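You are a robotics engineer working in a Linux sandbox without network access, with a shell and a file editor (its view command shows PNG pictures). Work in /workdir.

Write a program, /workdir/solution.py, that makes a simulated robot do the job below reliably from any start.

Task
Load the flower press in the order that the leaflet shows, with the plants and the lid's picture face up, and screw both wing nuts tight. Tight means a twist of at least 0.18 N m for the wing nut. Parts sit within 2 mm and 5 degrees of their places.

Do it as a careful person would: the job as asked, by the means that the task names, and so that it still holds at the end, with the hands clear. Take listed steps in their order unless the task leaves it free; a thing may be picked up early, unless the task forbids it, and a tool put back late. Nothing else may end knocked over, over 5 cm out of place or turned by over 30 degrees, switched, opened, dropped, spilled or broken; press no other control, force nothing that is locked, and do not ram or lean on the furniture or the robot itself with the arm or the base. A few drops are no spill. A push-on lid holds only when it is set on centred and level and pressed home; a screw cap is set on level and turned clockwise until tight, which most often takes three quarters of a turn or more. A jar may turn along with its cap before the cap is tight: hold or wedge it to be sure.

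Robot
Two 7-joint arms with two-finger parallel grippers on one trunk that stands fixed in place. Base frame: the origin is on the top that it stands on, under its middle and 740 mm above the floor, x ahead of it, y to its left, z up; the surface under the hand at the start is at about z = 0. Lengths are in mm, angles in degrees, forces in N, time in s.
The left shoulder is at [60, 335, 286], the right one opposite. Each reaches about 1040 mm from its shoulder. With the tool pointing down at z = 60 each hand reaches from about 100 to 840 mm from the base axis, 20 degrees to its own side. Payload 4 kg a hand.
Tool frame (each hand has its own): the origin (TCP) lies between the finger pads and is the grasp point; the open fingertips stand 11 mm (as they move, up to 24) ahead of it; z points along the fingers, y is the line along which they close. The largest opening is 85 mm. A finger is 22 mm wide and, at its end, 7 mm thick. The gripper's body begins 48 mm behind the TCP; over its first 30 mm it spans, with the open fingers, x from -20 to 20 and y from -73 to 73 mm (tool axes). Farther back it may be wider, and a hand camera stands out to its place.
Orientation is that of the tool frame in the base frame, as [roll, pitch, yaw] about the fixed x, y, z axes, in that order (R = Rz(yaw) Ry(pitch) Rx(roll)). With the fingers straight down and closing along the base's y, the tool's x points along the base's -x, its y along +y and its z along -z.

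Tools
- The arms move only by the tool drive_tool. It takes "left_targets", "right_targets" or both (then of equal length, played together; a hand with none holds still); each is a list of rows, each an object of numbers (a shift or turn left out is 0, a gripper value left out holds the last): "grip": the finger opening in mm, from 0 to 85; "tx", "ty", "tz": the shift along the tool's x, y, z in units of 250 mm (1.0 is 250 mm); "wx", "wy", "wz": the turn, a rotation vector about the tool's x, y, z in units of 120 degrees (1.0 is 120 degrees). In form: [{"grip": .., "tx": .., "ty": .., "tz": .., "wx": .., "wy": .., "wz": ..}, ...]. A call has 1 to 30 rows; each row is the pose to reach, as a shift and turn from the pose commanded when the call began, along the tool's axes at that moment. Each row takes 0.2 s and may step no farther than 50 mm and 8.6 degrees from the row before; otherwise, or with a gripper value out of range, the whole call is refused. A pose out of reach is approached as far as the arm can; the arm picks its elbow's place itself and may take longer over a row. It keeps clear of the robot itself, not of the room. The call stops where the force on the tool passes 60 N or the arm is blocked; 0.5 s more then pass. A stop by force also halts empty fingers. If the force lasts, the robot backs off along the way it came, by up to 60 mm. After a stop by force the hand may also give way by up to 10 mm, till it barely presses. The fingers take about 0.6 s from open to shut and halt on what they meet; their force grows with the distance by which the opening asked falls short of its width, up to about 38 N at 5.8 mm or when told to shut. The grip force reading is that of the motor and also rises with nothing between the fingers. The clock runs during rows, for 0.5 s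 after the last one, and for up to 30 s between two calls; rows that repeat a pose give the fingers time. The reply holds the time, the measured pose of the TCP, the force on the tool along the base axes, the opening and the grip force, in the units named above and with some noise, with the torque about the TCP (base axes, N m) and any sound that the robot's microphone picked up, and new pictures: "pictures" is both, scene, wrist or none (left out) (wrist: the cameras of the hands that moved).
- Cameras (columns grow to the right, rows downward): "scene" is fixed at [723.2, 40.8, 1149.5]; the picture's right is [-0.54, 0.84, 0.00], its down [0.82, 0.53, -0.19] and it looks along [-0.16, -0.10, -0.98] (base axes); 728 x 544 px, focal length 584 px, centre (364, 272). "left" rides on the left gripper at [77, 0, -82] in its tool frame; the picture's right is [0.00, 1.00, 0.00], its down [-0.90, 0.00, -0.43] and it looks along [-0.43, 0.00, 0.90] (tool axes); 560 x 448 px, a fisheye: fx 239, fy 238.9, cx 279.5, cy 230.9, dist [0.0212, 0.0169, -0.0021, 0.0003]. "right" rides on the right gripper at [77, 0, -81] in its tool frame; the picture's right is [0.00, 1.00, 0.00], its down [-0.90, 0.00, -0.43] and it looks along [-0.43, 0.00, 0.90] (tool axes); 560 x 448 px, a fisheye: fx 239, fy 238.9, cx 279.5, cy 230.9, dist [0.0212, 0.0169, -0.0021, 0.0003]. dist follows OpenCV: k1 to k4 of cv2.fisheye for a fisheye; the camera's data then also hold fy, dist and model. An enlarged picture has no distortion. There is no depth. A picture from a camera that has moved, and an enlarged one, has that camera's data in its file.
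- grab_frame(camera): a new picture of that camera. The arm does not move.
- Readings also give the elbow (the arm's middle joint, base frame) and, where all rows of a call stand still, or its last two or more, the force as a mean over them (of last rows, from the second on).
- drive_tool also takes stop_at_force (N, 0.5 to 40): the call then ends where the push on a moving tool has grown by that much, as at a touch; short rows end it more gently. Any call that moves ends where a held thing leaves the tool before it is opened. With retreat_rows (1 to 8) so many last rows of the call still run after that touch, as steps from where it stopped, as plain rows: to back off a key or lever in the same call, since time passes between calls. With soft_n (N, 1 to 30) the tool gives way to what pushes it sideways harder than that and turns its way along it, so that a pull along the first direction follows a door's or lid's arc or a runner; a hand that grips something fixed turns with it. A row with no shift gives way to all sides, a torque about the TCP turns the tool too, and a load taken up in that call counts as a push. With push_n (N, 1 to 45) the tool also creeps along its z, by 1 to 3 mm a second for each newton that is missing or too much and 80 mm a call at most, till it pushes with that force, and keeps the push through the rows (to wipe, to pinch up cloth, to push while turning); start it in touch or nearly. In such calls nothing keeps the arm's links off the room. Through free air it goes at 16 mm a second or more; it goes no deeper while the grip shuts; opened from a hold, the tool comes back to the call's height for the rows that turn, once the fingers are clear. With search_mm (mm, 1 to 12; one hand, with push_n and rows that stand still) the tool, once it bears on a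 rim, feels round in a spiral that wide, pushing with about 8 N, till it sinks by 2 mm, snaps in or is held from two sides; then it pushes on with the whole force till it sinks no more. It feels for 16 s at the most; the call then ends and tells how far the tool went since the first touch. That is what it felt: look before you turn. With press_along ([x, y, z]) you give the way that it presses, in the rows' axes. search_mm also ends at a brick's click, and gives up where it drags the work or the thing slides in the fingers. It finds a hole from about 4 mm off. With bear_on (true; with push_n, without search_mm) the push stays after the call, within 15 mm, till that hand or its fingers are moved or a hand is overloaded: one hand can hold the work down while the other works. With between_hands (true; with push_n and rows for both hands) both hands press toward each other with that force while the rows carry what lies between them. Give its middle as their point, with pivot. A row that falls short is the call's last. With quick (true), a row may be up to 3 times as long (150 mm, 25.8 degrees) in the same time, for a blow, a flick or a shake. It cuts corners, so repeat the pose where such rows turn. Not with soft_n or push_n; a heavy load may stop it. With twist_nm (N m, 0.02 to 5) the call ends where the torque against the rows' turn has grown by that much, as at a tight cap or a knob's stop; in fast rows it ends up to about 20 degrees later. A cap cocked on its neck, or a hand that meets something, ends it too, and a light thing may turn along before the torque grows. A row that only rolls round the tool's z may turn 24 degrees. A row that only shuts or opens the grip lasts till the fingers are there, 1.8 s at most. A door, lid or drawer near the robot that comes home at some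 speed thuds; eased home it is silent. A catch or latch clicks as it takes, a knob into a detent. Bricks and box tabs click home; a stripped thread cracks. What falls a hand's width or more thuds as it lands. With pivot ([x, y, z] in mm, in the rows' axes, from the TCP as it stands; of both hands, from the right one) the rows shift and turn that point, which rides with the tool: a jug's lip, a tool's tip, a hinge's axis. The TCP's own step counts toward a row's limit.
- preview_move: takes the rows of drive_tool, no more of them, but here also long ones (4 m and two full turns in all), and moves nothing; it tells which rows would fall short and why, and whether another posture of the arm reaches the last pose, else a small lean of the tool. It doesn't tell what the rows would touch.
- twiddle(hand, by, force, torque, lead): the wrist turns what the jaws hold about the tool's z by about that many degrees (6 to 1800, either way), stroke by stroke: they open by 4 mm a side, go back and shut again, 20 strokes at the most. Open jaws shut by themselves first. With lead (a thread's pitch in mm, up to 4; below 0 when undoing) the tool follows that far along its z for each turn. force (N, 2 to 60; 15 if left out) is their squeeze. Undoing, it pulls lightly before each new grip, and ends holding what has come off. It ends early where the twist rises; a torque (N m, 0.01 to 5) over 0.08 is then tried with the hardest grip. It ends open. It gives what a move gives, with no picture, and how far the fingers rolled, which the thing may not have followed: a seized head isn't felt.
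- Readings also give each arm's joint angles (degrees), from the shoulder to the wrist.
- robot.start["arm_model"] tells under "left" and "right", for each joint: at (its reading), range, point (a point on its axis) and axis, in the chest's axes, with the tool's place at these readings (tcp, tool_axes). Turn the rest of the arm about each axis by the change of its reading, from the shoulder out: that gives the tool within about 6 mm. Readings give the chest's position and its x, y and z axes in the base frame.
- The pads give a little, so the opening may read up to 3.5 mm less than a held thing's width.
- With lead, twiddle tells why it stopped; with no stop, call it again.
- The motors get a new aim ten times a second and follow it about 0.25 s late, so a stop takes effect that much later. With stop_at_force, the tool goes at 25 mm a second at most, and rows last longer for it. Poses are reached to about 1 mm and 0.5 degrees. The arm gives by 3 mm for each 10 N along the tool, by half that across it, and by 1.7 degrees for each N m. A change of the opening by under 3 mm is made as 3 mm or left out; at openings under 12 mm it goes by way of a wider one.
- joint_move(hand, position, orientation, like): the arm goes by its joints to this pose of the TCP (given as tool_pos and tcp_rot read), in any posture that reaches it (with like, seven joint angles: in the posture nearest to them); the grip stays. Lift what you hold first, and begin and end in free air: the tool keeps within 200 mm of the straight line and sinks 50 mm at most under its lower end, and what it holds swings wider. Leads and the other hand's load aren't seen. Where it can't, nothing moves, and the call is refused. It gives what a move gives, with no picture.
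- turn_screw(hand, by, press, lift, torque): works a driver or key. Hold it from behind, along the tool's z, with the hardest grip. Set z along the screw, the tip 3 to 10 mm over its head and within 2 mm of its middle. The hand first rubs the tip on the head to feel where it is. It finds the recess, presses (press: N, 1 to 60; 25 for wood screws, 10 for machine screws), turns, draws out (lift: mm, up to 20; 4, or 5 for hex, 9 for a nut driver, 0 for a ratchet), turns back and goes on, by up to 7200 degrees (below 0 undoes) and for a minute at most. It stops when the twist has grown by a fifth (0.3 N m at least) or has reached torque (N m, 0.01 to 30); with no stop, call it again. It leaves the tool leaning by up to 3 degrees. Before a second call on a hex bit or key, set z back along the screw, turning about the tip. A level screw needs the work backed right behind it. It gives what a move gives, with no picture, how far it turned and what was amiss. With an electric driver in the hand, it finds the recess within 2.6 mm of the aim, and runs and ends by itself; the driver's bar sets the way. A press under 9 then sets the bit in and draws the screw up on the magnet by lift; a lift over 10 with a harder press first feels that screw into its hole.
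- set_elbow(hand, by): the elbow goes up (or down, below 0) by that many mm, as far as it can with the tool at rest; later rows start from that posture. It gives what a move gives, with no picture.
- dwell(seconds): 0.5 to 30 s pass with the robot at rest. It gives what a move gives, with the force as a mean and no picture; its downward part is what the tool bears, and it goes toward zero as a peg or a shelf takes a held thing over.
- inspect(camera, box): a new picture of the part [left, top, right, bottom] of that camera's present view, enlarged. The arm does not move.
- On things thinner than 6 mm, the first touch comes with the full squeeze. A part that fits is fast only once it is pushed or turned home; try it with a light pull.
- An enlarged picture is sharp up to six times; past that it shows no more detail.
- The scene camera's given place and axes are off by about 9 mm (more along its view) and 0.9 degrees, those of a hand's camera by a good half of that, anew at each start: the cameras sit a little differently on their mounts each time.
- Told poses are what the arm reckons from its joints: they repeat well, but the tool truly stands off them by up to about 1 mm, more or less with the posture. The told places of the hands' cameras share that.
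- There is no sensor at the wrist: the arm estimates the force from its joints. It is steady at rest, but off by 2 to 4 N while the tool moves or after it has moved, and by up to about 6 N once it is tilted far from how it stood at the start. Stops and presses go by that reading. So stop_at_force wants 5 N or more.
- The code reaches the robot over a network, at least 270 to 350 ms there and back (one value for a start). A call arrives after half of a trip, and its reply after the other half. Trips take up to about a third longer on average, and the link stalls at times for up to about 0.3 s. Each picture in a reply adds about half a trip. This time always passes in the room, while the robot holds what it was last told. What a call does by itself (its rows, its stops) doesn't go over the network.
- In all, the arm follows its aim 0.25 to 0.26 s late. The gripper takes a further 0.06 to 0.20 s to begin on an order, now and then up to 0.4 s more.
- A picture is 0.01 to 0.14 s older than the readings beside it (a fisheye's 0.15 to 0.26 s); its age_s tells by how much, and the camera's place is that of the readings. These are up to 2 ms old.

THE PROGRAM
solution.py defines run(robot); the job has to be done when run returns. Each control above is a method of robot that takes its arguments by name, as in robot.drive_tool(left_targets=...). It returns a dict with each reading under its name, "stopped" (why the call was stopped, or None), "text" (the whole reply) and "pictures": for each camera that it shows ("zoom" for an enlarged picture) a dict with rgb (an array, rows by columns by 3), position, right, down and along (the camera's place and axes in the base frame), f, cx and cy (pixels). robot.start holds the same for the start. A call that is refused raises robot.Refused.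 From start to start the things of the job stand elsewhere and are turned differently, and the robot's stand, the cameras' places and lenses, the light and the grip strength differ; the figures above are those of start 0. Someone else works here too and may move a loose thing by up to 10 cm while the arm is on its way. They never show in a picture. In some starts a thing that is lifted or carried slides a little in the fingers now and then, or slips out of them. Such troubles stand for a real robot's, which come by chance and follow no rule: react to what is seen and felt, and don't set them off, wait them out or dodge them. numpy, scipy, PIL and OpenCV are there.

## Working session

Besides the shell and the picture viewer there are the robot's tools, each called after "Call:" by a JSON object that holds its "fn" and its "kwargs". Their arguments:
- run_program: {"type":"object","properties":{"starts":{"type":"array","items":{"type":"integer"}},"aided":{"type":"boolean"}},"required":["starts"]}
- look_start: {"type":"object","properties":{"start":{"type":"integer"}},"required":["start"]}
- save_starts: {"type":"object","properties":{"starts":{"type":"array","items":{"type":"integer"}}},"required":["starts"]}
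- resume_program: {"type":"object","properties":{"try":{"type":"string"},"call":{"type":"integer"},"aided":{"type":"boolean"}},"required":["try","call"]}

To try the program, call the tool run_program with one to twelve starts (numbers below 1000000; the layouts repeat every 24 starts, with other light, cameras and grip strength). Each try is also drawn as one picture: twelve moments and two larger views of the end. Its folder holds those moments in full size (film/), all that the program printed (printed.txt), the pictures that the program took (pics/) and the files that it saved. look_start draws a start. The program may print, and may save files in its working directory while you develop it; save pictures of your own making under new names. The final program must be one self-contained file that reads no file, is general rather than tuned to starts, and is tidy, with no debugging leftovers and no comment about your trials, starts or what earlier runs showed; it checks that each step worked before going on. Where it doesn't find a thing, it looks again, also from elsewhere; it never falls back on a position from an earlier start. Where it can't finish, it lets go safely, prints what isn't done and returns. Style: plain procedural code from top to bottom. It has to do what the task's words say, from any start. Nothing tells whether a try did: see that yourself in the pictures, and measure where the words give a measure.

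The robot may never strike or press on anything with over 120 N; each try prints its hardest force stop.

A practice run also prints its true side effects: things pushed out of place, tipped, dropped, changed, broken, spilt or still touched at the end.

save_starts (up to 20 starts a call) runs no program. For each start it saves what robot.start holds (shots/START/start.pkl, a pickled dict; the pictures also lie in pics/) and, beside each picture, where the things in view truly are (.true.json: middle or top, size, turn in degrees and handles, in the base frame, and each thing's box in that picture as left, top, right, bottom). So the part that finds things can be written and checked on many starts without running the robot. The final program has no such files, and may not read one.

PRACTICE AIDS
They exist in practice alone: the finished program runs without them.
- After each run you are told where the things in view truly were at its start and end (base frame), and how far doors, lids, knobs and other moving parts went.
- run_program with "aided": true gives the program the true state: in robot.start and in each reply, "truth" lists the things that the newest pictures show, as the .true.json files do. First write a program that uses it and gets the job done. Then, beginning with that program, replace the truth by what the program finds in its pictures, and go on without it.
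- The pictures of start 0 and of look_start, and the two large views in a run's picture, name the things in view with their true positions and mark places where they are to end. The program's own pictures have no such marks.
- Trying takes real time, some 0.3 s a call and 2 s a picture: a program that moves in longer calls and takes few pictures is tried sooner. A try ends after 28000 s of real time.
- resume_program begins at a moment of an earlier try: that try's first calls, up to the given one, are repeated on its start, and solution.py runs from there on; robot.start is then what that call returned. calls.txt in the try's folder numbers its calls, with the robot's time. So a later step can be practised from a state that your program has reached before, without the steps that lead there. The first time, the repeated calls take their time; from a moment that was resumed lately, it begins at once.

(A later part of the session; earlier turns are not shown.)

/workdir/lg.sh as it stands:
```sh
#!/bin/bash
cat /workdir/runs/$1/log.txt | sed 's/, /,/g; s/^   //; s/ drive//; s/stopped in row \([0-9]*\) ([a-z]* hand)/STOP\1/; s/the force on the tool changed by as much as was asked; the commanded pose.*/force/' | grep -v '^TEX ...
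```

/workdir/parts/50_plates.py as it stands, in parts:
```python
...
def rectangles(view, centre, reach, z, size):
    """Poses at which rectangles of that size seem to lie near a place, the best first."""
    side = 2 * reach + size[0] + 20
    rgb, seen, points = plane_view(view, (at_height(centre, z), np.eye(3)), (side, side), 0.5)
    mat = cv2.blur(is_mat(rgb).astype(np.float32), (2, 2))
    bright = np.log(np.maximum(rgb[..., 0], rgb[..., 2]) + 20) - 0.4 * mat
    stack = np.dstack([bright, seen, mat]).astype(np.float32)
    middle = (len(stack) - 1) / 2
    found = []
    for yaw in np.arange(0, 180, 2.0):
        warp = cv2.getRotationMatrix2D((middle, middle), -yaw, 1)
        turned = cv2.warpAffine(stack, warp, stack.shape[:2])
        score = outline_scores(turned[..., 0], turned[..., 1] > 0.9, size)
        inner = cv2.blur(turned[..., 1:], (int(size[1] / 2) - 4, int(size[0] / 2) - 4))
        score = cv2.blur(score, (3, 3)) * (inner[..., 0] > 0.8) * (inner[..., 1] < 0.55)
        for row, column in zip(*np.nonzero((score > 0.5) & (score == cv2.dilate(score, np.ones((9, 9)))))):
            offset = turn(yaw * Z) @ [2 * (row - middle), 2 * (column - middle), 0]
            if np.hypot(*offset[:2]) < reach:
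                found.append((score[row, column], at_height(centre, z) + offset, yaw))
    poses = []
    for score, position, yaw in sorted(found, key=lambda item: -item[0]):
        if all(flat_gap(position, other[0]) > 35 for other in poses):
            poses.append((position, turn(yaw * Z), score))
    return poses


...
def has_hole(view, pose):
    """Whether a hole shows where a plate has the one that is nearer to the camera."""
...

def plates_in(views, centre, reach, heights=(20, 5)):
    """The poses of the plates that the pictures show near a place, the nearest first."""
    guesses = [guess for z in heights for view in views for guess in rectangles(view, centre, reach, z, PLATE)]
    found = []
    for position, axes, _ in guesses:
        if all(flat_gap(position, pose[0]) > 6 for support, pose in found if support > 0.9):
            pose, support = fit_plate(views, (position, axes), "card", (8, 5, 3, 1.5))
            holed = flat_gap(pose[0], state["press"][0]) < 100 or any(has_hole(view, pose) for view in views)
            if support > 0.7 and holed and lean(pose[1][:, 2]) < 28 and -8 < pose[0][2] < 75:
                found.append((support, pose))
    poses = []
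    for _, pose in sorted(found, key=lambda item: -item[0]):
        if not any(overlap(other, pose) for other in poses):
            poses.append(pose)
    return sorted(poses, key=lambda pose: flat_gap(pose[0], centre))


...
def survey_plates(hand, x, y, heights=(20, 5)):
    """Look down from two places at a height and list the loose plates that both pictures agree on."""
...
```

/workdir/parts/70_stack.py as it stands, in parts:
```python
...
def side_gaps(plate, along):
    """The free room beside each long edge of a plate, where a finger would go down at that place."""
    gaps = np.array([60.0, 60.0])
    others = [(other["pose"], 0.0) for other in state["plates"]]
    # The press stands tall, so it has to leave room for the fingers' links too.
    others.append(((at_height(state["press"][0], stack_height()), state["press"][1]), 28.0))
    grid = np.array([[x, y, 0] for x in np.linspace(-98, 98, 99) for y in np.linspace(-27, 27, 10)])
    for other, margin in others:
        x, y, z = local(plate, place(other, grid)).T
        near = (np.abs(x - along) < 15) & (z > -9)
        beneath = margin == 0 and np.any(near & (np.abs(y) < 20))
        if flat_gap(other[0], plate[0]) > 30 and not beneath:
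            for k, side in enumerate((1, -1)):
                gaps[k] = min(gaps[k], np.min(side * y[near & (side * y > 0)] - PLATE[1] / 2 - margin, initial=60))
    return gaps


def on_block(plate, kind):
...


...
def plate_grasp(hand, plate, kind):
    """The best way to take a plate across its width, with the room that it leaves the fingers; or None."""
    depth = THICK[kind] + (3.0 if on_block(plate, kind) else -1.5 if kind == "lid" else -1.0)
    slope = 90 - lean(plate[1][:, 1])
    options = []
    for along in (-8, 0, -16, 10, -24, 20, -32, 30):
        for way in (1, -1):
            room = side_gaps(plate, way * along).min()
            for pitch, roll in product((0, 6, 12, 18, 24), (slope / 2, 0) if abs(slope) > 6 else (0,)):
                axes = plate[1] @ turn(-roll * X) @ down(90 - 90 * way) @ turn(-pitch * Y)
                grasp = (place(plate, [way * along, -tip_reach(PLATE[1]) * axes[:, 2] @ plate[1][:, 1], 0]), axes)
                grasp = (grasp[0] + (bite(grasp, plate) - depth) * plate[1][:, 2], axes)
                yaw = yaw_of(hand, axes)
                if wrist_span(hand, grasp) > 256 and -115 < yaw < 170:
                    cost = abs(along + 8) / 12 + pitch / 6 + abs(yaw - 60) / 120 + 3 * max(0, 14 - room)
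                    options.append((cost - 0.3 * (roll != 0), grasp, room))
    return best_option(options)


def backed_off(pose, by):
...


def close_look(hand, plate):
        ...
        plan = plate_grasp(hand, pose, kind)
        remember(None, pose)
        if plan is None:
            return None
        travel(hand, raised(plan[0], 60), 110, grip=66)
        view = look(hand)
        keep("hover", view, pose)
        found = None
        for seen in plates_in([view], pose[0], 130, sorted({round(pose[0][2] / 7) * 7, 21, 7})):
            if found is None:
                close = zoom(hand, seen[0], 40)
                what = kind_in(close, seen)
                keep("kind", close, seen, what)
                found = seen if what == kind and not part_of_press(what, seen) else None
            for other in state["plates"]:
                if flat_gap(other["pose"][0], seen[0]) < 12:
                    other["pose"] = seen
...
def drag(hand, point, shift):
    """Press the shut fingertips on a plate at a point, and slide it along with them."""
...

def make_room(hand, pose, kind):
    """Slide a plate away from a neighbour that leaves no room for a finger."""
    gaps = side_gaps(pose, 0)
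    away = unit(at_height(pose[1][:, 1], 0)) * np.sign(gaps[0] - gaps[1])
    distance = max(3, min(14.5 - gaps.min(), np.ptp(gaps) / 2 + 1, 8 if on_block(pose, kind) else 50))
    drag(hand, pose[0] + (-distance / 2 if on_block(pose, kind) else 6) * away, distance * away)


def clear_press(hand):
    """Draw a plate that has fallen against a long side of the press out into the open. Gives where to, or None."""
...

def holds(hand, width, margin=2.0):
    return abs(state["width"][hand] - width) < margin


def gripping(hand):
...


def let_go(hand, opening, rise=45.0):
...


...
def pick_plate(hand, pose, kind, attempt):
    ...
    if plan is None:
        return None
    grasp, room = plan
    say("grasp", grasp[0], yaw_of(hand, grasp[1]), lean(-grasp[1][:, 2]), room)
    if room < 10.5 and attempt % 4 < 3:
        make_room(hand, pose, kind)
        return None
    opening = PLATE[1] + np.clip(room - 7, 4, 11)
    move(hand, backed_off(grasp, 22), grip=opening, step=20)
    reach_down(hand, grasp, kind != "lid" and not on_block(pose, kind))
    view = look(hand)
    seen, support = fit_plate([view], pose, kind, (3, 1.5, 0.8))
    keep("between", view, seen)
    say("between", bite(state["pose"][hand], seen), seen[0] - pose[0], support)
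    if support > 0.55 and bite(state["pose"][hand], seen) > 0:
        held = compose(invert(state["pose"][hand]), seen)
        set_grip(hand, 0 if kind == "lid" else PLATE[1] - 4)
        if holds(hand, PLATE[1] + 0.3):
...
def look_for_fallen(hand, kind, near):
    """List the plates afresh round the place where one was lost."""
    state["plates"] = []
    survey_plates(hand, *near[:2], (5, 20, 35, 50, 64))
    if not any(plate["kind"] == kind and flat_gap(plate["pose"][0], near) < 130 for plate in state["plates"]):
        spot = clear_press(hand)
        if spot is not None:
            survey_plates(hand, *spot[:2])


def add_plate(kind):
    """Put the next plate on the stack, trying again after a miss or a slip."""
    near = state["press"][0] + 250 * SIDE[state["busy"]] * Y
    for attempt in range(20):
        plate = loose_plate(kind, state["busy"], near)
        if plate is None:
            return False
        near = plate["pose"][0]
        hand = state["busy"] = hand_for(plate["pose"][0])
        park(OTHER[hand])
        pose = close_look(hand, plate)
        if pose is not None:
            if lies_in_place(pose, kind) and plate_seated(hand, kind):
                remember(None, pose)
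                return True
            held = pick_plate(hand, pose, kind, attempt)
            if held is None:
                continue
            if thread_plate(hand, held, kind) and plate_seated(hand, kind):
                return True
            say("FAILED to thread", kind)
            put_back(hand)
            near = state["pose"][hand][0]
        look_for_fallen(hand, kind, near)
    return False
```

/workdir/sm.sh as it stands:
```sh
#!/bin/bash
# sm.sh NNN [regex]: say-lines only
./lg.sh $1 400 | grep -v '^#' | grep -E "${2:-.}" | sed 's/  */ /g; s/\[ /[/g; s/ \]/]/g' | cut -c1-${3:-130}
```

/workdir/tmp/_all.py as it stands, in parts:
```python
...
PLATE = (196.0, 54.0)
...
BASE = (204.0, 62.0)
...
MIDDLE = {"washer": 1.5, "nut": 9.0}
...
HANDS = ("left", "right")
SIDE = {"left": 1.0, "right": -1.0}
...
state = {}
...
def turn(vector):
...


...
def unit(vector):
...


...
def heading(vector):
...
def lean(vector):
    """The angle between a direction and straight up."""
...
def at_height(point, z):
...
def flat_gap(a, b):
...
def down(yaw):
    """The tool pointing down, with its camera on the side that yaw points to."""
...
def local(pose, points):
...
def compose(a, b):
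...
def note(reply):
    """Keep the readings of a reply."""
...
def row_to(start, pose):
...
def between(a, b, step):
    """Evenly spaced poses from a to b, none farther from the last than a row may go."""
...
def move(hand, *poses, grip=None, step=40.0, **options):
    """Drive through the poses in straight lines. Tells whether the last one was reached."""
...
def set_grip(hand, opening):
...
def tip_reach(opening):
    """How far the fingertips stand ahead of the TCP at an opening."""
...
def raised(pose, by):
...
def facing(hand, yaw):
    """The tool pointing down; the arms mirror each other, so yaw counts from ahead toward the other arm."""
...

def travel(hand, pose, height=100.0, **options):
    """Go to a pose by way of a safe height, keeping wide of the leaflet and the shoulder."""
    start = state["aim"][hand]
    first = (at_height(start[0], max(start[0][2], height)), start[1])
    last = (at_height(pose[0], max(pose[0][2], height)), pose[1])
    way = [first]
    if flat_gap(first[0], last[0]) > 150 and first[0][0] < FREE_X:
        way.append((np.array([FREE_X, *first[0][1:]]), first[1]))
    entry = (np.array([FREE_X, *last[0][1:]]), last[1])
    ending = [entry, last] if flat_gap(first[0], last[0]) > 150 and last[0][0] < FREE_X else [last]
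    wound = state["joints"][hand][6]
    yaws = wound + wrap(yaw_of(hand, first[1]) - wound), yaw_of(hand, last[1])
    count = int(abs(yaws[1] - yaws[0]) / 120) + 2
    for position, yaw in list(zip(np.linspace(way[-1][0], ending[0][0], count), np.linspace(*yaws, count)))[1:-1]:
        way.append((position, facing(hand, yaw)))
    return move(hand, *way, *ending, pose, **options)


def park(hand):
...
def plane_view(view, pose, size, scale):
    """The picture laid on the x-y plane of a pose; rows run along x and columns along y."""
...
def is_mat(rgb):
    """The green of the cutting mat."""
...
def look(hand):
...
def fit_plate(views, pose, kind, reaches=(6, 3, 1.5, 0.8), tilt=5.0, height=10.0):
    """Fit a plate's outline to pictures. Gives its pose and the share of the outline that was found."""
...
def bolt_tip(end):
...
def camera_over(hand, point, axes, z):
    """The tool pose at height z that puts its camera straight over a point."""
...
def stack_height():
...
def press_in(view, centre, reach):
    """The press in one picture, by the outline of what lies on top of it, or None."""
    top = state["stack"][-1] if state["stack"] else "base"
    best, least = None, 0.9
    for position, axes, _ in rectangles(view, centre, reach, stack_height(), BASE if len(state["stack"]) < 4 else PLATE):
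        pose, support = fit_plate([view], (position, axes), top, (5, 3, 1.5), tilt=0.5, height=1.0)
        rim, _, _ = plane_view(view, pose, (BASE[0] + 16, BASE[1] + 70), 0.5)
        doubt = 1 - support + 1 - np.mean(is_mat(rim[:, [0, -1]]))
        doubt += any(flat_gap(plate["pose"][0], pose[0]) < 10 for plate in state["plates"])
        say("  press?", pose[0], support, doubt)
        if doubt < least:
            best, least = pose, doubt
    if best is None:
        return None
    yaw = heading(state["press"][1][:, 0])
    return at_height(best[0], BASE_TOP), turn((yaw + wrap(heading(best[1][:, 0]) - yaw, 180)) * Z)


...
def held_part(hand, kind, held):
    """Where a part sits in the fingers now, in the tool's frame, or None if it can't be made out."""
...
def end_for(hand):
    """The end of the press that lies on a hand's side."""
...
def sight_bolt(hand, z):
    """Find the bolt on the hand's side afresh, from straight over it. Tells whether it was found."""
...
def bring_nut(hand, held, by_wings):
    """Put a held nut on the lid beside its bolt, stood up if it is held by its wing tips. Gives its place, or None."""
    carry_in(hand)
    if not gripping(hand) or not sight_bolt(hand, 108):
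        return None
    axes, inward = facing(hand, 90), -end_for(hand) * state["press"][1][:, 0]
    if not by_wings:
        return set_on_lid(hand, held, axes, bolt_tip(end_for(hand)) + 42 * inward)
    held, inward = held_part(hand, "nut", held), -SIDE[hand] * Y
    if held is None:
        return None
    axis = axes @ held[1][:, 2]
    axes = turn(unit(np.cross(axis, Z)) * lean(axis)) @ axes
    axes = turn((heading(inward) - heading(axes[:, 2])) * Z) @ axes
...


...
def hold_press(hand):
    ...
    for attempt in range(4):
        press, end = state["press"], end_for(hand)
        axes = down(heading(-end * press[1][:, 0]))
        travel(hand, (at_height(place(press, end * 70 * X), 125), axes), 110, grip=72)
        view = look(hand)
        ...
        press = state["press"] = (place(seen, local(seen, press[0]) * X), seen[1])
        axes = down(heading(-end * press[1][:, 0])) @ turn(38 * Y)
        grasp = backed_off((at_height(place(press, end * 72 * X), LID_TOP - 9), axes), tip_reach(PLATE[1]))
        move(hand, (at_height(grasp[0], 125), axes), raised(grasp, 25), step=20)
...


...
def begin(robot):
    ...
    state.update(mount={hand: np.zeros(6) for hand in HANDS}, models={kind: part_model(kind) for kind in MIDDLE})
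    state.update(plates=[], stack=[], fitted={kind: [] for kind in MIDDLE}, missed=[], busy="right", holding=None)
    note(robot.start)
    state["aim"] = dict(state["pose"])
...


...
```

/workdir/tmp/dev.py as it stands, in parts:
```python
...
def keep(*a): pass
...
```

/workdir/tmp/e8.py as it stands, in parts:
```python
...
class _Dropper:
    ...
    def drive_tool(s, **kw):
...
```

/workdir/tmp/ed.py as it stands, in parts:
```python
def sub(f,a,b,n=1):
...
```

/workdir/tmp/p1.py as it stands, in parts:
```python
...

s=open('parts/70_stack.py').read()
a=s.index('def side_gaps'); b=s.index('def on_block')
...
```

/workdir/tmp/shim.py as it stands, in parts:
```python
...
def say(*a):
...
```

View /workdir/tmp/m.png

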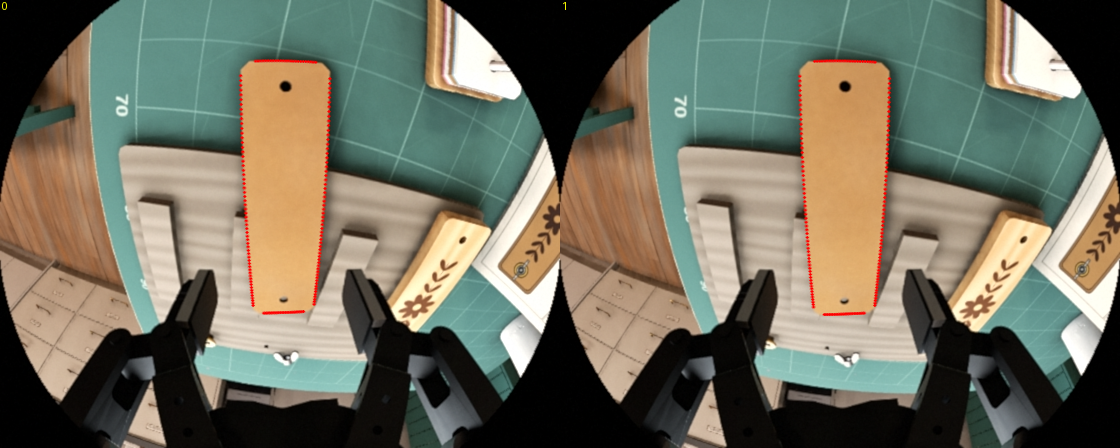

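```bash
cd /workdir && ./lg.sh 025_start22 260 | grep '^#' | tail -3 | sed 's/ M\[[^]]*\]//' | cut -c1-170; ./lg.sh 025_start22 | grep -c leant;  ./lg.sh 025_start22 260 | grep -B3 -m1 -E 'leant|out of reach' | sed 's/ M\[[^]]*\]//' | cut -c1-200; echo; ./lg.sh 025_start7 260 | grep -B7 -m1 -E 'leant|out of reach' | sed 's/ M\[[^]]*\]//' | cut -c1-200; echo; for r in runs/02[345]_start*; do n=$(basename $r); echo -n "$n:$(grep -c -E 'leant' $r/log.txt)/$(grep -c 'out of reach' $r/log.txt) "; done
```

```text
#489 l [458.6,30.2,64.9] [-171.7,-0.7,-98.8] F[-0.3,-0.3,-1.2] w64.1/0.1 J[17,44,-35,102,45,41,22]  
#490 l [459.4,30.5,102.3] [-171.7,-0.7,-98.7] F[1.1,-0.9,-0.9] w64.1/0.1 J[15,41,-38,100,41,46,26]  
#494 l [439.0,450.0,227.1] [-179.6,0.2,-109.8] F[-0.1,-1.4,-0.3] w64.1/0.0 J[-59,28,-60,101,27,66,101]  
1
[152 297s] close card [509.34  16.59  12.35] 81.41 17.67 0.94
[152 297s] grasp [506.69  -7.33  25.57] 81.42 8.83 -33.76
#153 r [513.3,7.8,64.3] [179.2,-8.1,177.0] F[-0.2,-0.8,0.7] w57.7/0.0 J[65,82,96,72,-85,106,-175]  
TEXT right hand out of reach,approached as far as the arm can: row 12 (row 12: joint 7 at its end (1 is at the shoulder); short by 3.0 mm and 9.0 degrees) | the right upper arm leant on something,up t

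#283 l [439.9,86.4,125.9] [170.8,-10.1,-72.2] F[-2.8,0.8,-0.3] w66.0/0.1 J[15,32,-12,102,-10,46,55]  
#284 l [442.7,78.6,130.7] [-179.8,1.7,24.3] F[-2.6,-0.3,0.8] w66.0/0.1 J[47,33,22,99,-17,53,-42]  
#285 l [445.4,73.5,134.8] [-170.1,10.1,107.9] F[-1.6,-0.1,0.1] w66.0/0.1 J[48,36,37,100,-41,60,-100]  
[287 444s] close blotter [440.85  71.75  45.71] 107.5 11.95 1.0
[287 444s] grasp [436.03  82.14  62.13] 72.06 11.95 60.0
#288 l [438.9,80.7,107.8] [-162.5,-3.8,-158.9] F[-0.7,0.5,0.1] w66.0/0.1 J[59,38,53,115,-63,53,-170]  
#289 l [437.8,81.1,103.7] [-164.3,-6.8,-142.1] F[-0.7,-0.1,-0.3] w66.0/0.0 J[73,68,94,117,-83,92,-175]  
TEXT left hand out of reach,approached as far as the arm can: row 3 (row 3: joint 7 at its end (1 is at the shoulder); short by 2.0 mm and 6.0 degrees)

023_start0:0/0 023_start11:0/0 023_start12:0/0 023_start13:0/0 023_start14:0/0 023_start15:0/0 023_start16:0/0 023_start2:0/0 023_start3:0/0 023_start5:0/2 023_start6:0/0 023_start9:0/0 024_start10:0/0 024_start16:0/0 024_start17:0/0 024_start18:0/0 024_start19:0/0 024_start20:2/3 024_start21:0/0 024_start22:0/0 024_start23:0/0 024_start25:0/3 024_start4:0/0 024_start7:0/0 025_start10:0/0 025_start12:0/0 025_start16:0/0 025_start20:0/0 025_start22:1/2 025_start23:0/0 025_start25:0/0 025_start6:0/0 025_start7:3/10 025_start8:6/2 
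```

```bash
cd /workdir && cat > tmp/k4.py <<'E'
import re,glob,sys,numpy as np
for f in sorted(glob.glob('/workdir/runs/%s_start*/log.txt'%sys.argv[1])):
    out={'l':[],'r':[]}
    for l in open(f):
        m=re.match(r'\s+#(\d+) \w+ (\w) \[([^]]*)\].* J\[([^]]*)\]',l)
        if m:
            p=np.array(eval('['+m[3]+']')); J=eval('['+m[4]+']')
            if abs(p[0]-440)<4 and abs(abs(p[1])-450)<4 and abs(p[2]-230)<4: out[m[2]].append(J[2])
    print(f.split('/')[-2],'L',out['l'],'R',out['r'])
E
python3 tmp/k4.py 023; python3 tmp/k4.py 025
```

```text
023_start0 L [-8, -34, -42, -74, -57] R [-41, -38, -30, -43, -44]
023_start11 L [-26, -49, -59, -38, -39, -27] R [-17, -8, -8, 5, -49]
023_start12 L [0, -25, -43, -33] R [-37, -31, -31, -22, -14, 5, 0, 10, -28]
023_start13 L [-26, -8, 16, 6, -20, -26] R [-14, -16, -5, -25, -37]
023_start14 L [-50, -39, -19, -24, -24, -9] R [-21, -20, -8, -41]
023_start15 L [-7, 9, 17, 8, -10, 1] R [-24, -20, -9, -33, -46]
023_start16 L [8, 16, 12] R [-39, -38, -30]
023_start2 L [-55, -51, -55, -54, -63, -51] R [-44, -40, -33, -61]
023_start3 L [-3, 3, -59, -33, -36, -52] R [-33, -28, -29, -18, -25]
023_start5 L [2, 14, 24, 17] R [-21, -10, 5, -16]
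023_start6 L [11, -23] R [-42, -35, -34]
023_start9 L [-5, -6, 19, 16, 6] R [-44, -43, -35, -52, -66, 7, -11]
025_start10 L [-12, -2] R [-44, -40]
025_start12 L [2, -22, -38] R [-37, -30, -31]
025_start16 L [8, 18] R [-39, -36]
025_start20 L [-30, -26, -24, -24, -24] R [-22, -15, -16, -15, -17, -18]
025_start22 L [-29, -63, -60] R [-41, -36, 32]
025_start23 L [-57, -42, -40, -39, -40] R [-17, -18, -19, -20, -21, -22]
025_start25 L [-22, -8] R [-49, -48]
025_start6 L [12, -5, -7, -18, -18, -18] R [-42, -15, -17, -17, -20, -20]
025_start7 L [-11, -6, 63, 19, -36] R [-6, 3, 9]
025_start8 L [-10, -11, -16, -17, -17] R [-34]
```

```bash
cd /workdir && ./lg.sh 025_start22 260 | grep '^#[0-9]* r' | tail -1 | sed 's/ M\[[^]]*\]//' | cut -c1-170; for r in 024_start20 024_start25 023_start5; do echo == $r; ./lg.sh $r 260 | grep -B3 -m1 -E 'leant|out of reach' | sed 's/ M\[[^]]*\]//; s/ F\[[^]]*\]//' | cut -c1-190; done; ./lg.sh 024_start20 400 | grep -B1 leant | sed 's/ M\[[^]]*\]//; s/ F\[[^]]*\]//' | cut -c1-200; grep -h '\[440\.[0-9], -\?4[45][09]\.[0-9], 2[23][09]' runs/023_start{0,11,14}/log.txt | sed 's/.*#[0-9]* drive \(.\).*J\(\[[^]]*\]\).*/\1 \2/' | head -14
```

```text
#357 r [439.8,-450.7,228.9] [179.9,0.0,110.0] F[0.3,-1.0,-0.5] w64.1/0.1 J[6,18,32,102,-11,62,139]  
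== 024_start20
[346 538s] grasp [548.93 -25.81  21.56] -85.06 0.11 12.4
#347 r [546.5,-34.2,61.1] [-179.6,-0.5,-170.5] w60.0/0.0 J[13,55,-36,76,34,60,135]  
#348 r [549.2,-28.7,48.5] [-179.9,-0.3,-107.4] w59.6/0.1 J[2,90,-101,75,93,101,175]  
TEXT right hand out of reach,approached as far as the arm can: row 9 (row 9: joint 7 at its end (1 is at the shoulder); short by 2.0 mm and 7.0 degrees)
== 024_start25
#376 l [538.3,57.1,70.1] [175.5,-5.9,-170.1] w58.8/0.2 J[13,56,-34,71,29,69,121]  
#377 l [539.8,43.1,49.9] [179.4,-1.0,105.4] w58.8/0.0 J[2,93,-107,79,97,107,176]  
#378 l [539.9,43.1,50.2] [179.4,-1.0,105.4] w58.8/0.2 J[2,93,-107,79,97,107,176]  
TEXT left hand out of reach,approached as far as the arm can: row 1 (row 1: joint 7 at its end (1 is at the shoulder); short by 6.0 mm and 1.0 degrees)
== 023_start5
[728 1260s] part nut [657.44 -51.51  10.25] 1.95 1.89 0.23
#729 r [666.9,-19.0,104.4] [-179.6,-0.5,89.7] w85.1/0.2 J[22,64,-18,38,16,79,57]  
#731 r [709.9,-9.6,104.1] [-179.9,-0.5,89.9] w85.1/0.1 J[26,79,-16,2,15,98,64]  
TEXT right hand out of reach,approached as far as the arm can: row 2 (row 2: joint 4 at its end (1 is at the shoulder); short by 23.0 mm and 0.0 degrees)
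#768 r [488.8,-76.9,110.2] [160.7,-83.8,109.5] w34.0/26.2 J[-49,122,-97,103,52,46,68]  STOP13: the arm was blocked (upper arm on something outside); the commanded pose is now the measured one
TEXT the right upper arm leant on something,up to 70 N | hardest press of base,trunk or arm so far: 69 N | stops so far: 1 | STOP13: the arm was blocked (upper arm on something outside); the commanded
#769 r [490.5,-26.4,100.5] [176.6,2.3,150.2] w34.0/26.7 J[-1,67,-79,90,70,78,65]  
TEXT the right upper arm leant on something,up to 8 N | hardest press of base,trunk or arm so far: 69 N | stops so far: 1
l [-24, 17, -8, 101, 3, 62, 125]
l [-48, 22, -42, 100, 16, 64, 111]
l [-38, 19, -26, 101, 9, 63, 118]
r [-14, 17, 5, 102, -2, 61, 129]
l [-53, 25, -50, 100, 20, 65, 107]
r [-33, 18, -20, 101, 7, 62, 121]
r [-24, 17, -8, 102, 2, 61, 126]
l [-36, 19, -24, 101, 8, 62, 119]
```

```bash
cd /workdir && cat > tmp/k5.py <<'E'
import re,glob,sys,numpy as np
for f in sorted(sum([glob.glob('/workdir/runs/%s_start*/log.txt'%r) for r in sys.argv[1:]],[])):
    L=open(f).read().split('\n'); last=None
    for i,l in enumerate(L):
        m=re.match(r'\s+#(\d+) \w+ (\w) \[([^]]*)\] \[([^]]*)\].* J(\[[^]]*\])',l)
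        if m: last=m
        if '] stand ' in l:
            for l2 in L[i+1:i+4]:
                m=re.match(r'\s+#(\d+) \w+ (\w) \[([^]]*)\] \[([^]]*)\].* J(\[[^]]*\])',l2)
                if m and abs(eval(m[4])[1])>40:
                    print(f.split('/')[-2][1:].replace('_start','/'),m[2],'J3 before',eval(last[5])[2],np.round(eval(m[3])).astype(int),round(eval(m[4])[1]),m[5].replace(' ','')); break
E
python3 tmp/k5.py 023 024 | sort -t'[' -k3.1 | awk '{print}' | python3 -c "
import sys,re
L=[l.strip() for l in sys.stdin]
L.sort(key=lambda l: eval(l.split()[-1])[1])
print('\n'.join(L))"; ./lg.sh 024_start20 300 | awk '/^#76[0-9] /' | sed 's/ M\[[^]]*\]//; s/ F\[[^]]*\]//' | cut -c1-110
```

```text
23/5 l J3 before 13 [503  40  73] -85 [-26,82,-35,99,-64,54,161]
24/18 l J3 before -41 [462  41 108] -62 [-39,82,-72,113,28,18,68]
23/9 l J3 before 6 [479  42  74] -83 [-34,88,-46,103,-53,43,154]
24/7 l J3 before -2 [406 130  73] -85 [-51,89,-44,113,-39,42,155]
24/22 l J3 before -1 [594  53  73] -86 [-30,91,-51,79,-38,52,138]
24/20 l J3 before 10 [465  60  74] -83 [-41,92,-52,105,-40,37,158]
23/13 l J3 before 0 [464  66  71] -86 [-42,93,-53,105,-38,37,150]
23/12 r J3 before -6 [ 469 -108   73] -86 [-47,93,-53,103,-29,41,144]
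23/13 r J3 before -5 [531 -49  74] -85 [-37,95,-58,93,-31,40,135]
24/19 r J3 before -4 [477 -69  76] -86 [-44,97,-59,103,-26,35,140]
23/15 r J3 before -10 [502 -63  73] -86 [-42,98,-62,98,-20,36,132]
24/19 l J3 before -11 [469  62  72] -86 [-46,101,-62,104,-16,31,130]
23/0 r J3 before -24 [ 504 -111   72] -86 [-50,102,-67,96,-3,41,118]
23/14 l J3 before -26 [410 144  71] -86 [-62,103,-62,111,1,36,121]
23/12 r J3 before -24 [ 471 -110   75] -85 [-53,104,-68,102,2,37,118]
23/2 l J3 before -25 [512  64  72] -86 [-45,106,-71,96,1,35,111]
23/14 r J3 before -13 [495  35  77] -86 [-34,107,-73,99,-4,21,117]
23/11 r J3 before -13 [436 -26  74] -85 [-46,107,-67,110,-2,21,123]
23/12 l J3 before -21 [489  21  72] -84 [-42,109,-73,101,6,27,114]
23/2 l J3 before -32 [511  65  73] -86 [-46,109,-75,96,10,36,106]
23/3 r J3 before -22 [468 -33  73] -83 [-46,110,-73,104,12,26,112]
23/11 l J3 before -41 [497  94  72] -83 [-51,110,-76,98,16,38,96]
23/3 l J3 before -39 [475  98  75] -86 [-54,111,-75,102,19,37,101]
24/17 l J3 before -44 [485 128  73] -85 [-56,111,-76,98,18,43,98]
23/2 r J3 before -33 [476 -63  74] -85 [-49,112,-75,103,18,32,104]
23/0 l J3 before -23 [431   3  73] -85 [-44,113,-72,111,19,17,103]
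24/17 r J3 before -29 [458   3  73] -86 [-42,114,-76,106,24,21,96]
23/9 r J3 before -55 [480 -88  72] -85 [-53,117,-82,101,32,39,90]
24/4 r J3 before -39 [446  10  74] -85 [-43,118,-79,108,39,22,85]
24/18 l J3 before -52 [458  12  72] -86 [-45,120,-82,106,43,28,77]
24/21 r J3 before -69 [ 476 -100   74] -84 [-55,120,-85,102,39,43,86]
24/20 r J3 before -86 [489 -77 110] -84 [-49,122,-97,103,52,46,68]
24/20 r J3 before -74 [487 -74  69] -85 [-51,122,-88,100,42,42,84]
#760 r [486.0,-22.1,90.4] [-179.7,8.2,153.9] w41.6/0.0 J[4,73,-85,90,80,89,62]  
#761 r [487.1,-21.5,90.8] [-179.8,7.7,153.9] w41.6/0.1 J[4,73,-85,89,79,89,62]  
#762 r [489.4,-23.2,72.9] [-179.9,7.7,153.9] w42.1/0.2 J[3,74,-83,90,81,87,62] {'stop_at_force': 6} 
#763 r [489.9,-22.9,73.9] [180.0,7.6,153.9] w34.0/26.6 J[3,74,-84,90,81,87,62]  
#764 r [489.6,-22.8,84.3] [180.0,7.6,153.9] w34.0/26.3 J[3,73,-84,89,80,88,62]  
#765 r [484.3,-166.1,108.2] [-179.7,0.2,90.1] w34.0/26.5 J[-20,68,-86,99,68,83,13]  
#768 r [488.8,-76.9,110.2] [160.7,-83.8,109.5] w34.0/26.2 J[-49,122,-97,103,52,46,68]  STOP13: the arm was blo
#769 r [490.5,-26.4,100.5] [176.6,2.3,150.2] w34.0/26.7 J[-1,67,-79,90,70,78,65]  
```

```bash
cd /workdir && ./lg.sh 025_start6 260 | awk '/^\[5[1-4][0-9] |^#5[1-4][0-9] /' | grep -v -E 'bolt|plate|held' | sed 's/ J\[[^]]*\]//; s/  */ /g' | cut -c1-135 | head -44;  ./sm.sh 025_start7 'close|grasp|between|MISSED' 100 | awk '{n=substr($1,2)+0} n>262 && n<332'
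```

```text
#515 l [539.2,27.8,83.1] [-175.8,0.3,-110.1] F[-1.6,0.0,0.1] M[0.0,-0.2,0.18] w66.1/0.1 
[517 984s] close card [529.74 -1.97 5.98] 69.77 4.27 1.0
[517 984s] grasp [539.6 28.53 23.24] 110.22 4.27 60.0
#518 l [538.1,29.3,44.5] [-175.6,-0.4,-110.2] F[-0.2,-1.0,1.2] M[0.15,-0.01,0.16] w66.1/0.1 
#519 l [538.3,29.0,38.7] [-175.6,-0.4,-110.2] F[-0.4,-1.2,1.5] M[0.2,-0.07,0.11] w66.1/0.0 
#520 l [539.2,28.8,34.0] [-175.7,-0.4,-110.2] F[-1.6,0.1,1.5] M[0.11,-0.2,0.17] w66.1/0.4 {'stop_at_force': 6} STOP4: force
[521 990s] between -7.74 [ 0.13 -0.13 0.05] 1.0
[521 990s] MISSED 66.1
#522 l [539.1,28.8,34.1] [-175.6,-0.4,-110.3] F[-1.3,0.4,1.0] M[0.11,-0.21,0.15] w66.1/0.4 
#523 l [538.6,29.0,94.5] [-175.6,-0.4,-110.2] F[-0.1,-0.5,-1.8] M[0.11,-0.11,0.11] w66.1/0.0 
#524 l [539.0,28.4,83.5] [-175.8,-0.3,-110.2] F[-0.7,-0.3,-0.9] M[0.08,-0.11,0.13] w66.1/0.0 
[526 996s] close card [529.97 -2.04 5.29] 69.78 4.06 1.0
[526 996s] grasp [539.92 28.5 22.42] 110.21 4.06 60.0
#527 l [538.5,28.9,43.7] [-175.8,-0.2,-110.2] F[-0.1,-0.3,1.0] M[-0.04,0.15,0.15] w66.1/0.1 
#528 l [538.4,28.9,38.1] [-175.8,-0.2,-110.2] F[-0.5,-1.1,0.5] M[0.1,0.0,0.17] w66.1/0.0 
#529 l [539.0,28.8,33.9] [-175.9,-0.2,-110.2] F[-0.4,0.5,1.7] M[-0.02,-0.08,0.21] w66.1/0.7 {'stop_at_force': 6} STOP4: force
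[530 1002s] between -7.94 [-0.17 -0.16 0.57] 1.0
[530 1002s] MISSED 66.1
#531 l [538.9,28.7,33.9] [-175.8,-0.2,-110.3] F[-0.3,1.0,1.4] M[0.0,-0.09,0.19] w66.1/0.1 
#532 l [539.0,29.0,94.3] [-175.8,-0.3,-110.2] F[-0.7,-0.1,-1.8] M[0.08,-0.19,0.13] w66.1/0.0 
#533 l [540.1,28.5,82.7] [-175.8,-0.2,-110.2] F[-2.0,-0.6,-1.1] M[0.14,-0.23,0.12] w66.1/0.1 
[535 1008s] close card [529.77 -1.92 6.19] 69.78 4.29 1.0
[535 1008s] grasp [539.63 28.6 23.41] 110.22 4.29 60.0
#536 l [537.7,29.3,45.5] [-175.8,-0.2,-110.2] F[-0.3,-1.2,0.8] M[0.07,0.02,0.13] w66.1/0.1 
#537 l [537.8,29.3,39.0] [-175.8,-0.2,-110.2] F[-0.4,-0.3,0.7] M[0.06,-0.07,0.18] w66.1/0.0 
#538 l [539.7,29.2,39.5] [-175.8,-0.2,-110.2] F[-1.2,-0.3,-0.1] M[0.03,-0.26,0.14] w66.1/0.1 
#539 l [538.6,28.7,39.3] [-175.8,-0.2,-110.2] F[-0.4,-0.1,0.3] M[0.03,-0.11,0.17] w66.1/0.1 
#540 l [538.9,28.2,34.1] [-175.9,-0.3,-110.2] F[-0.5,0.6,1.9] M[-0.09,-0.09,0.21] w66.1/0.3 {'stop_at_force': 6} STOP4: force
[541 1016s] between -7.96 [ 0.07 -0.2 -0.21] 1.0
[541 1016s] MISSED 66.1
#542 l [538.8,28.2,34.2] [-175.8,-0.2,-110.2] F[-0.4,0.8,1.6] M[-0.1,-0.09,0.2] w66.1/0.2 
#543 l [538.0,28.9,94.2] [-175.8,-0.3,-110.2] F[-0.1,-1.2,-1.4] M[0.22,-0.12,0.06] w66.1/0.1 
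#544 l [539.2,29.5,82.7] [-175.3,0.1,-110.2] F[-1.4,-1.3,0.6] M[0.24,-0.27,0.12] w66.1/0.0 
[546 1022s] close card [529.79 -2.3 5.6 ] 69.8 4.47 1.0
[546 1022s] grasp [539.58 28.22 22.86] 110.2 4.47 60.0
#547 l [537.7,29.3,44.5] [-175.3,0.1,-110.2] F[0.1,-0.4,0.7] M[0.03,-0.09,0.1] w66.1/0.0 
#548 l [538.1,28.9,38.2] [-175.3,0.1,-110.2] F[-0.5,0.1,1.6] M[0.04,-0.13,0.22] w66.1/0.0 
#549 l [538.0,28.9,38.3] [-175.3,0.1,-110.2] F[-0.5,0.2,1.5] M[0.04,-0.13,0.22] w66.1/0.0 
[275 424s] close blotter [441.95 76.46 58.41] 107.64 20.83 0.73
[275 424s] grasp [440.09 86.72 70.96] 73.17 13.66 60.0
[281 434s] between 8.63 [-2.26 0.07 -1.13] 0.35
[281 434s] MISSED 66.0
[287 444s] close blotter [440.85 71.75 45.71] 107.5 11.95 1.0
[287 444s] grasp [436.03 82.14 62.13] 72.06 11.95 60.0
[292 454s] between -17.45 [0.64 0.4 0.37] 0.99
[292 454s] MISSED 66.0
[307 483s] close blotter [442.63 76.17 61.07] 107.69 26.99 0.73
[307 483s] grasp [446.59 89.03 75.89] 74.74 26.99 60.0
[313 492s] between 7.55 [0.1 0.71 0.99] 0.3
[313 492s] MISSED 66.0
[318 498s] close blotter [441.32 72.45 46.02] 107.72 12.79 0.98
[318 498s] grasp [431.51 97.9 59.01] 71.77 12.79 60.0
[323 506s] between 7.38 [-0.19 -0.65 0.47] 1.0
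```

```bash
cd /workdir && cat > tmp/p3.py <<'E'
import sys; sys.path.insert(0,'tmp')
from ed import sub
# --- plates_in: known guesses, leaflet zone
sub('50','''def plates_in(views, centre, reach, heights=(20, 5)):
    """The poses of the plates that the pictures show near a place, the nearest first."""
    guesses = [guess for z in heights for view in views for guess in rectangles(view, centre, reach, z, PLATE)]
    found = []
    for position, axes, _ in guesses:
        if all(flat_gap(position, pose[0]) > 6 for support, pose in found if support > 0.9):
            pose, support = fit_plate(views, (position, axes), "card", (8, 5, 3, 1.5))
            holed = flat_gap(pose[0], state["press"][0]) < 100 or any(has_hole(view, pose) for view in views)
            if support > 0.7 and holed and lean(pose[1][:, 2]) < 28 and -8 < pose[0][2] < 75:
''','''def by_leaflet(point):
    """Whether a point lies where the leaflet stands, whose pictures look like the parts."""
    return point[0] < 335 and abs(point[1] - state["press"][0][1]) < 210


def plates_in(views, centre, reach, heights, known=()):
    """The poses of the plates that the pictures show near a place, the nearest first."""
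    guesses = [guess for z in heights for view in views for guess in rectangles(view, centre, reach, z, PLATE)]
    found = []
    for guess in [*known, *guesses]:
        if all(flat_gap(guess[0], pose[0]) > 6 for support, pose in found if support > 0.9):
            pose, support = fit_plate(views, guess, "card", (8, 5, 3, 1.5))
            holed = flat_gap(pose[0], state["press"][0]) < 100 or any(has_hole(view, pose) for view in views)
            lying = lean(pose[1][:, 2]) < 32 and -8 < pose[0][2] < 75
            if support > 0.7 and holed and lying and not by_leaflet(pose[0]):
''')
sub('50','poses.append((position, turn(yaw * Z), score))','poses.append((position, turn(yaw * Z)))')
sub('50','for score, position, yaw in sorted(found','for _, position, yaw in sorted(found')
sub('60','''    for position, axes, _ in guesses:
        pose, support = fit_plate([view], (position, axes), "base"''','''    for guess in guesses:
        pose, support = fit_plate([view], guess, "base"''')
sub('65','''    for position, axes, _ in rectangles(view, centre, reach, stack_height(), BASE if len(state["stack"]) < 4 else PLATE):
        pose, support = fit_plate([view], (position, axes), top,''','''    for guess in rectangles(view, centre, reach, stack_height(), BASE if len(state["stack"]) < 4 else PLATE):
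        pose, support = fit_plate([view], guess, top,''')
sub('70','sorted({round(pose[0][2] / 7) * 7, 21, 7})):','{round(pose[0][2] / 7) * 7, 21, 7}, [pose]):')
# --- elbow
sub('30','''def travel(hand, pose, height=100.0, **options):
    """Go to a pose by way of a safe height, keeping wide of the leaflet and the shoulder."""
''','''def raise_elbow(hand, slack):
    """The elbow drifts aside as the wrist works; bring it back up, away from the table and the leaflet."""
    if abs(state["joints"][hand][2] + 5) > slack:
        note(state["robot"].set_elbow(hand=hand, by=300))


def travel(hand, pose, height=100.0, **options):
    """Go to a pose by way of a safe height, keeping wide of the leaflet and the shoulder."""
    if not gripping(hand):
        raise_elbow(hand, 48)
''')
sub('78','''    held, inward = held_part(hand, "nut", held), -SIDE[hand] * Y
''','''    raise_elbow(hand, 20)
    held, inward = held_part(hand, "nut", held), -SIDE[hand] * Y
''')
sub('70','''    move(hand, backed_off(grasp, 22), grip=opening, step=20)
''','''    travel(hand, backed_off(grasp, 22), grasp[0][2] + 58, grip=opening, step=20)
''')
sub('70','near = (np.abs(x - along) < 15) & (z > -9)','near = (np.abs(x - along) < 15 + margin / 3) & (z > -9)')
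sub('70','abs(yaw - 60) / 120 + 3 * max(0, 14 - room)','abs(yaw - 60) / 120 + (max(0, 14 - room) if room > 10.5 else 6)')
s=open('parts/70_stack.py').read()
a=s.index('def make_room'); b=s.index('def holds')
s=s[:a]+'''def leaning(hand, angle):
    """The tool's axes at the hand's end of the press, shutting across it and leaning away from the other end."""
    return down(heading(-end_for(hand) * state["press"][1][:, 0])) @ turn(angle * Y)


def shift_press(shift):
    """Slide the press sideways by its bolts, with one hand on each."""
    park(HANDS[1])
    for hand in HANDS:
        if sight_bolt(hand, 110):
            state["holding"] = hand
            grasp = backed_off((at_height(bolt_tip(end_for(hand)), 49), leaning(hand, 28)), tip_reach(6))
            travel(hand, raised(grasp, 22), 110, grip=20)
            move(hand, grasp, step=4, stop_at_force=6)
            set_grip(hand, 0)
    if all(holds(hand, 5.5) for hand in HANDS):
        before = state["pose"][hand][0]
        rows = {hand + "_targets": [row_to(aim, pose) for pose in between(aim, (aim[0] + shift, aim[1]), 3)]
                for hand, aim in state["aim"].items()}
        stopped = note(state["robot"].drive_tool(**rows, stop_at_force=20))["stopped"]
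        state["aim"] = {hand: state["pose"][hand] if stopped else (aim[0] + shift, aim[1])
                        for hand, aim in state["aim"].items()}
        moved = at_height(state["pose"][hand][0] - before, 0)
        say("shifted", shift, moved)
        state["press"], state["shifted"] = (state["press"][0] + moved, state["press"][1]), state["shifted"] + moved
    state["holding"] = None
    for hand in HANDS:
        let_go(hand, 20, 50)


def make_room(hand, pose, kind):
    """Part a plate from a neighbour that leaves no room for a finger. One that leans on the press won't slide."""
    gaps = side_gaps(pose, 0)
    away = unit(at_height(pose[1][:, 1], 0)) * np.sign(gaps[0] - gaps[1])
    along, across, _ = local(state["press"], pose[0])
    if lean(pose[1][:, 2]) > 9 and abs(along) < 120 and abs(across) < 75:
        shift_press(-30 * np.sign(across) * state["press"][1][:, 1])
        look_for_fallen(hand, kind, pose[0])
    elif on_block(pose, kind):
        distance = np.clip(min(14.5 - gaps.min(), np.ptp(gaps) / 2 + 1), 3, 8)
        drag(hand, pose[0] - distance / 2 * away, distance * away)
    else:
        drag(hand, pose[0], np.clip(min(18 - gaps.min(), np.ptp(gaps) / 2 + 1), 3, 44) * away)


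def covered_side(hand):
    """The long side of the press against which something lies, as a direction; or None."""
    for side in (1, -1) if sight_bolt(hand, 130) else ():
        strip = compose(state["press"], (53 * side * Y - 11 * Z, np.eye(3)))
        travel(hand, camera_over(hand, strip[0], facing(hand, 90), 150), 130, grip=85)
        view = look(hand)
        keep("beside", view, strip)
        covered = np.mean(~is_mat(plane_view(view, strip, (60, 10), 1.0)[0]))
        say("beside", side, covered)
        if covered > 0.6:
            return side * state["press"][1][:, 1]
    return None


'''+s[b:]
s=s.replace('''        spot = clear_press(hand)
        if spot is not None:
            survey_plates(hand, *spot[:2])
''','''        side = covered_side(hand)
        if side is not None:
            shift_press(-30 * side)
            survey_plates(hand, *(state["press"][0] + 80 * side + 50 * X)[:2])
''')
s=s.replace('''    near = state["press"][0] + 250 * SIDE[state["busy"]] * Y
''','''    if np.linalg.norm(state["shifted"]) > 45:
        shift_press(-60 * unit(state["shifted"]))
    near = state["press"][0] + 250 * SIDE[state["busy"]] * Y
''')
open('parts/70_stack.py','w').write(s)
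sub('90','state.update(plates=[], stack=[], fitted={kind: [] for kind in MIDDLE}, missed=[], busy="right", holding=None)',
 'state.update(plates=[], stack=[], fitted={kind: [] for kind in MIDDLE}, missed=[], busy="right", holding=None)\n    state["shifted"] = np.zeros(3)')
sub('80','''        press, end = state["press"], end_for(hand)
        axes = down(heading(-end * press[1][:, 0]))
''','''        press, end, axes = state["press"], end_for(hand), leaning(hand, 0)
''')
sub('80','''        axes = down(heading(-end * press[1][:, 0])) @ turn(38 * Y)
''','''        axes = leaning(hand, 38)
''')
E
python3 tmp/p3.py && ./mk.sh && sed -n '/^def outline_scores/,/^def kind_in/p' parts/50_plates.py | head -5
```

```text
def outline_scores(image, seen, size):
    """For each pixel of a 2 mm grid: how well a bright upright rectangle of that size fits there."""
    length, width = int(round(size[0] / 4)), int(round(size[1] / 4))
    sides = []
    for axis, half, span in ((0, length, 2 * width - 5), (1, width, 2 * length - 7)):
```

```bash
cd /workdir && ls && wc -l parts/* && cat mk.sh && ls runs | tail -30
```

```text
lg.sh
mk.sh
parts
pics
runs
shots
sm.sh
solution.py
start0
tmp
   42 parts/10_head.py
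   61 parts/20_geom.py
  136 parts/30_motion.py
   56 parts/40_cam.py
  163 parts/45_look.py
  132 parts/50_plates.py
   89 parts/60_calib.py
   91 parts/65_press.py
  366 parts/70_stack.py
  226 parts/72_small.py
  112 parts/74_grasp.py
  117 parts/76_washer.py
  111 parts/78_nut.py
  162 parts/80_screw.py
   55 parts/90_run.py
 1919 total
#!/bin/bash
# mk.sh [experiment.py]: dev build
cd /workdir; cat parts/*.py $1 tmp/shim.py > solution.py; python3 -m pyflakes solution.py 2>/dev/null | head; python3 -c "import ast;ast.parse(open('solution.py').read())"
023_start14
023_start15
023_start16
023_start2
023_start3
023_start5
023_start6
023_start9
024_start10
024_start16
024_start17
024_start18
024_start19
024_start20
024_start21
024_start22
024_start23
024_start25
024_start4
024_start7
025_start10
025_start12
025_start16
025_start20
025_start22
025_start23
025_start25
025_start6
025_start7
025_start8
```

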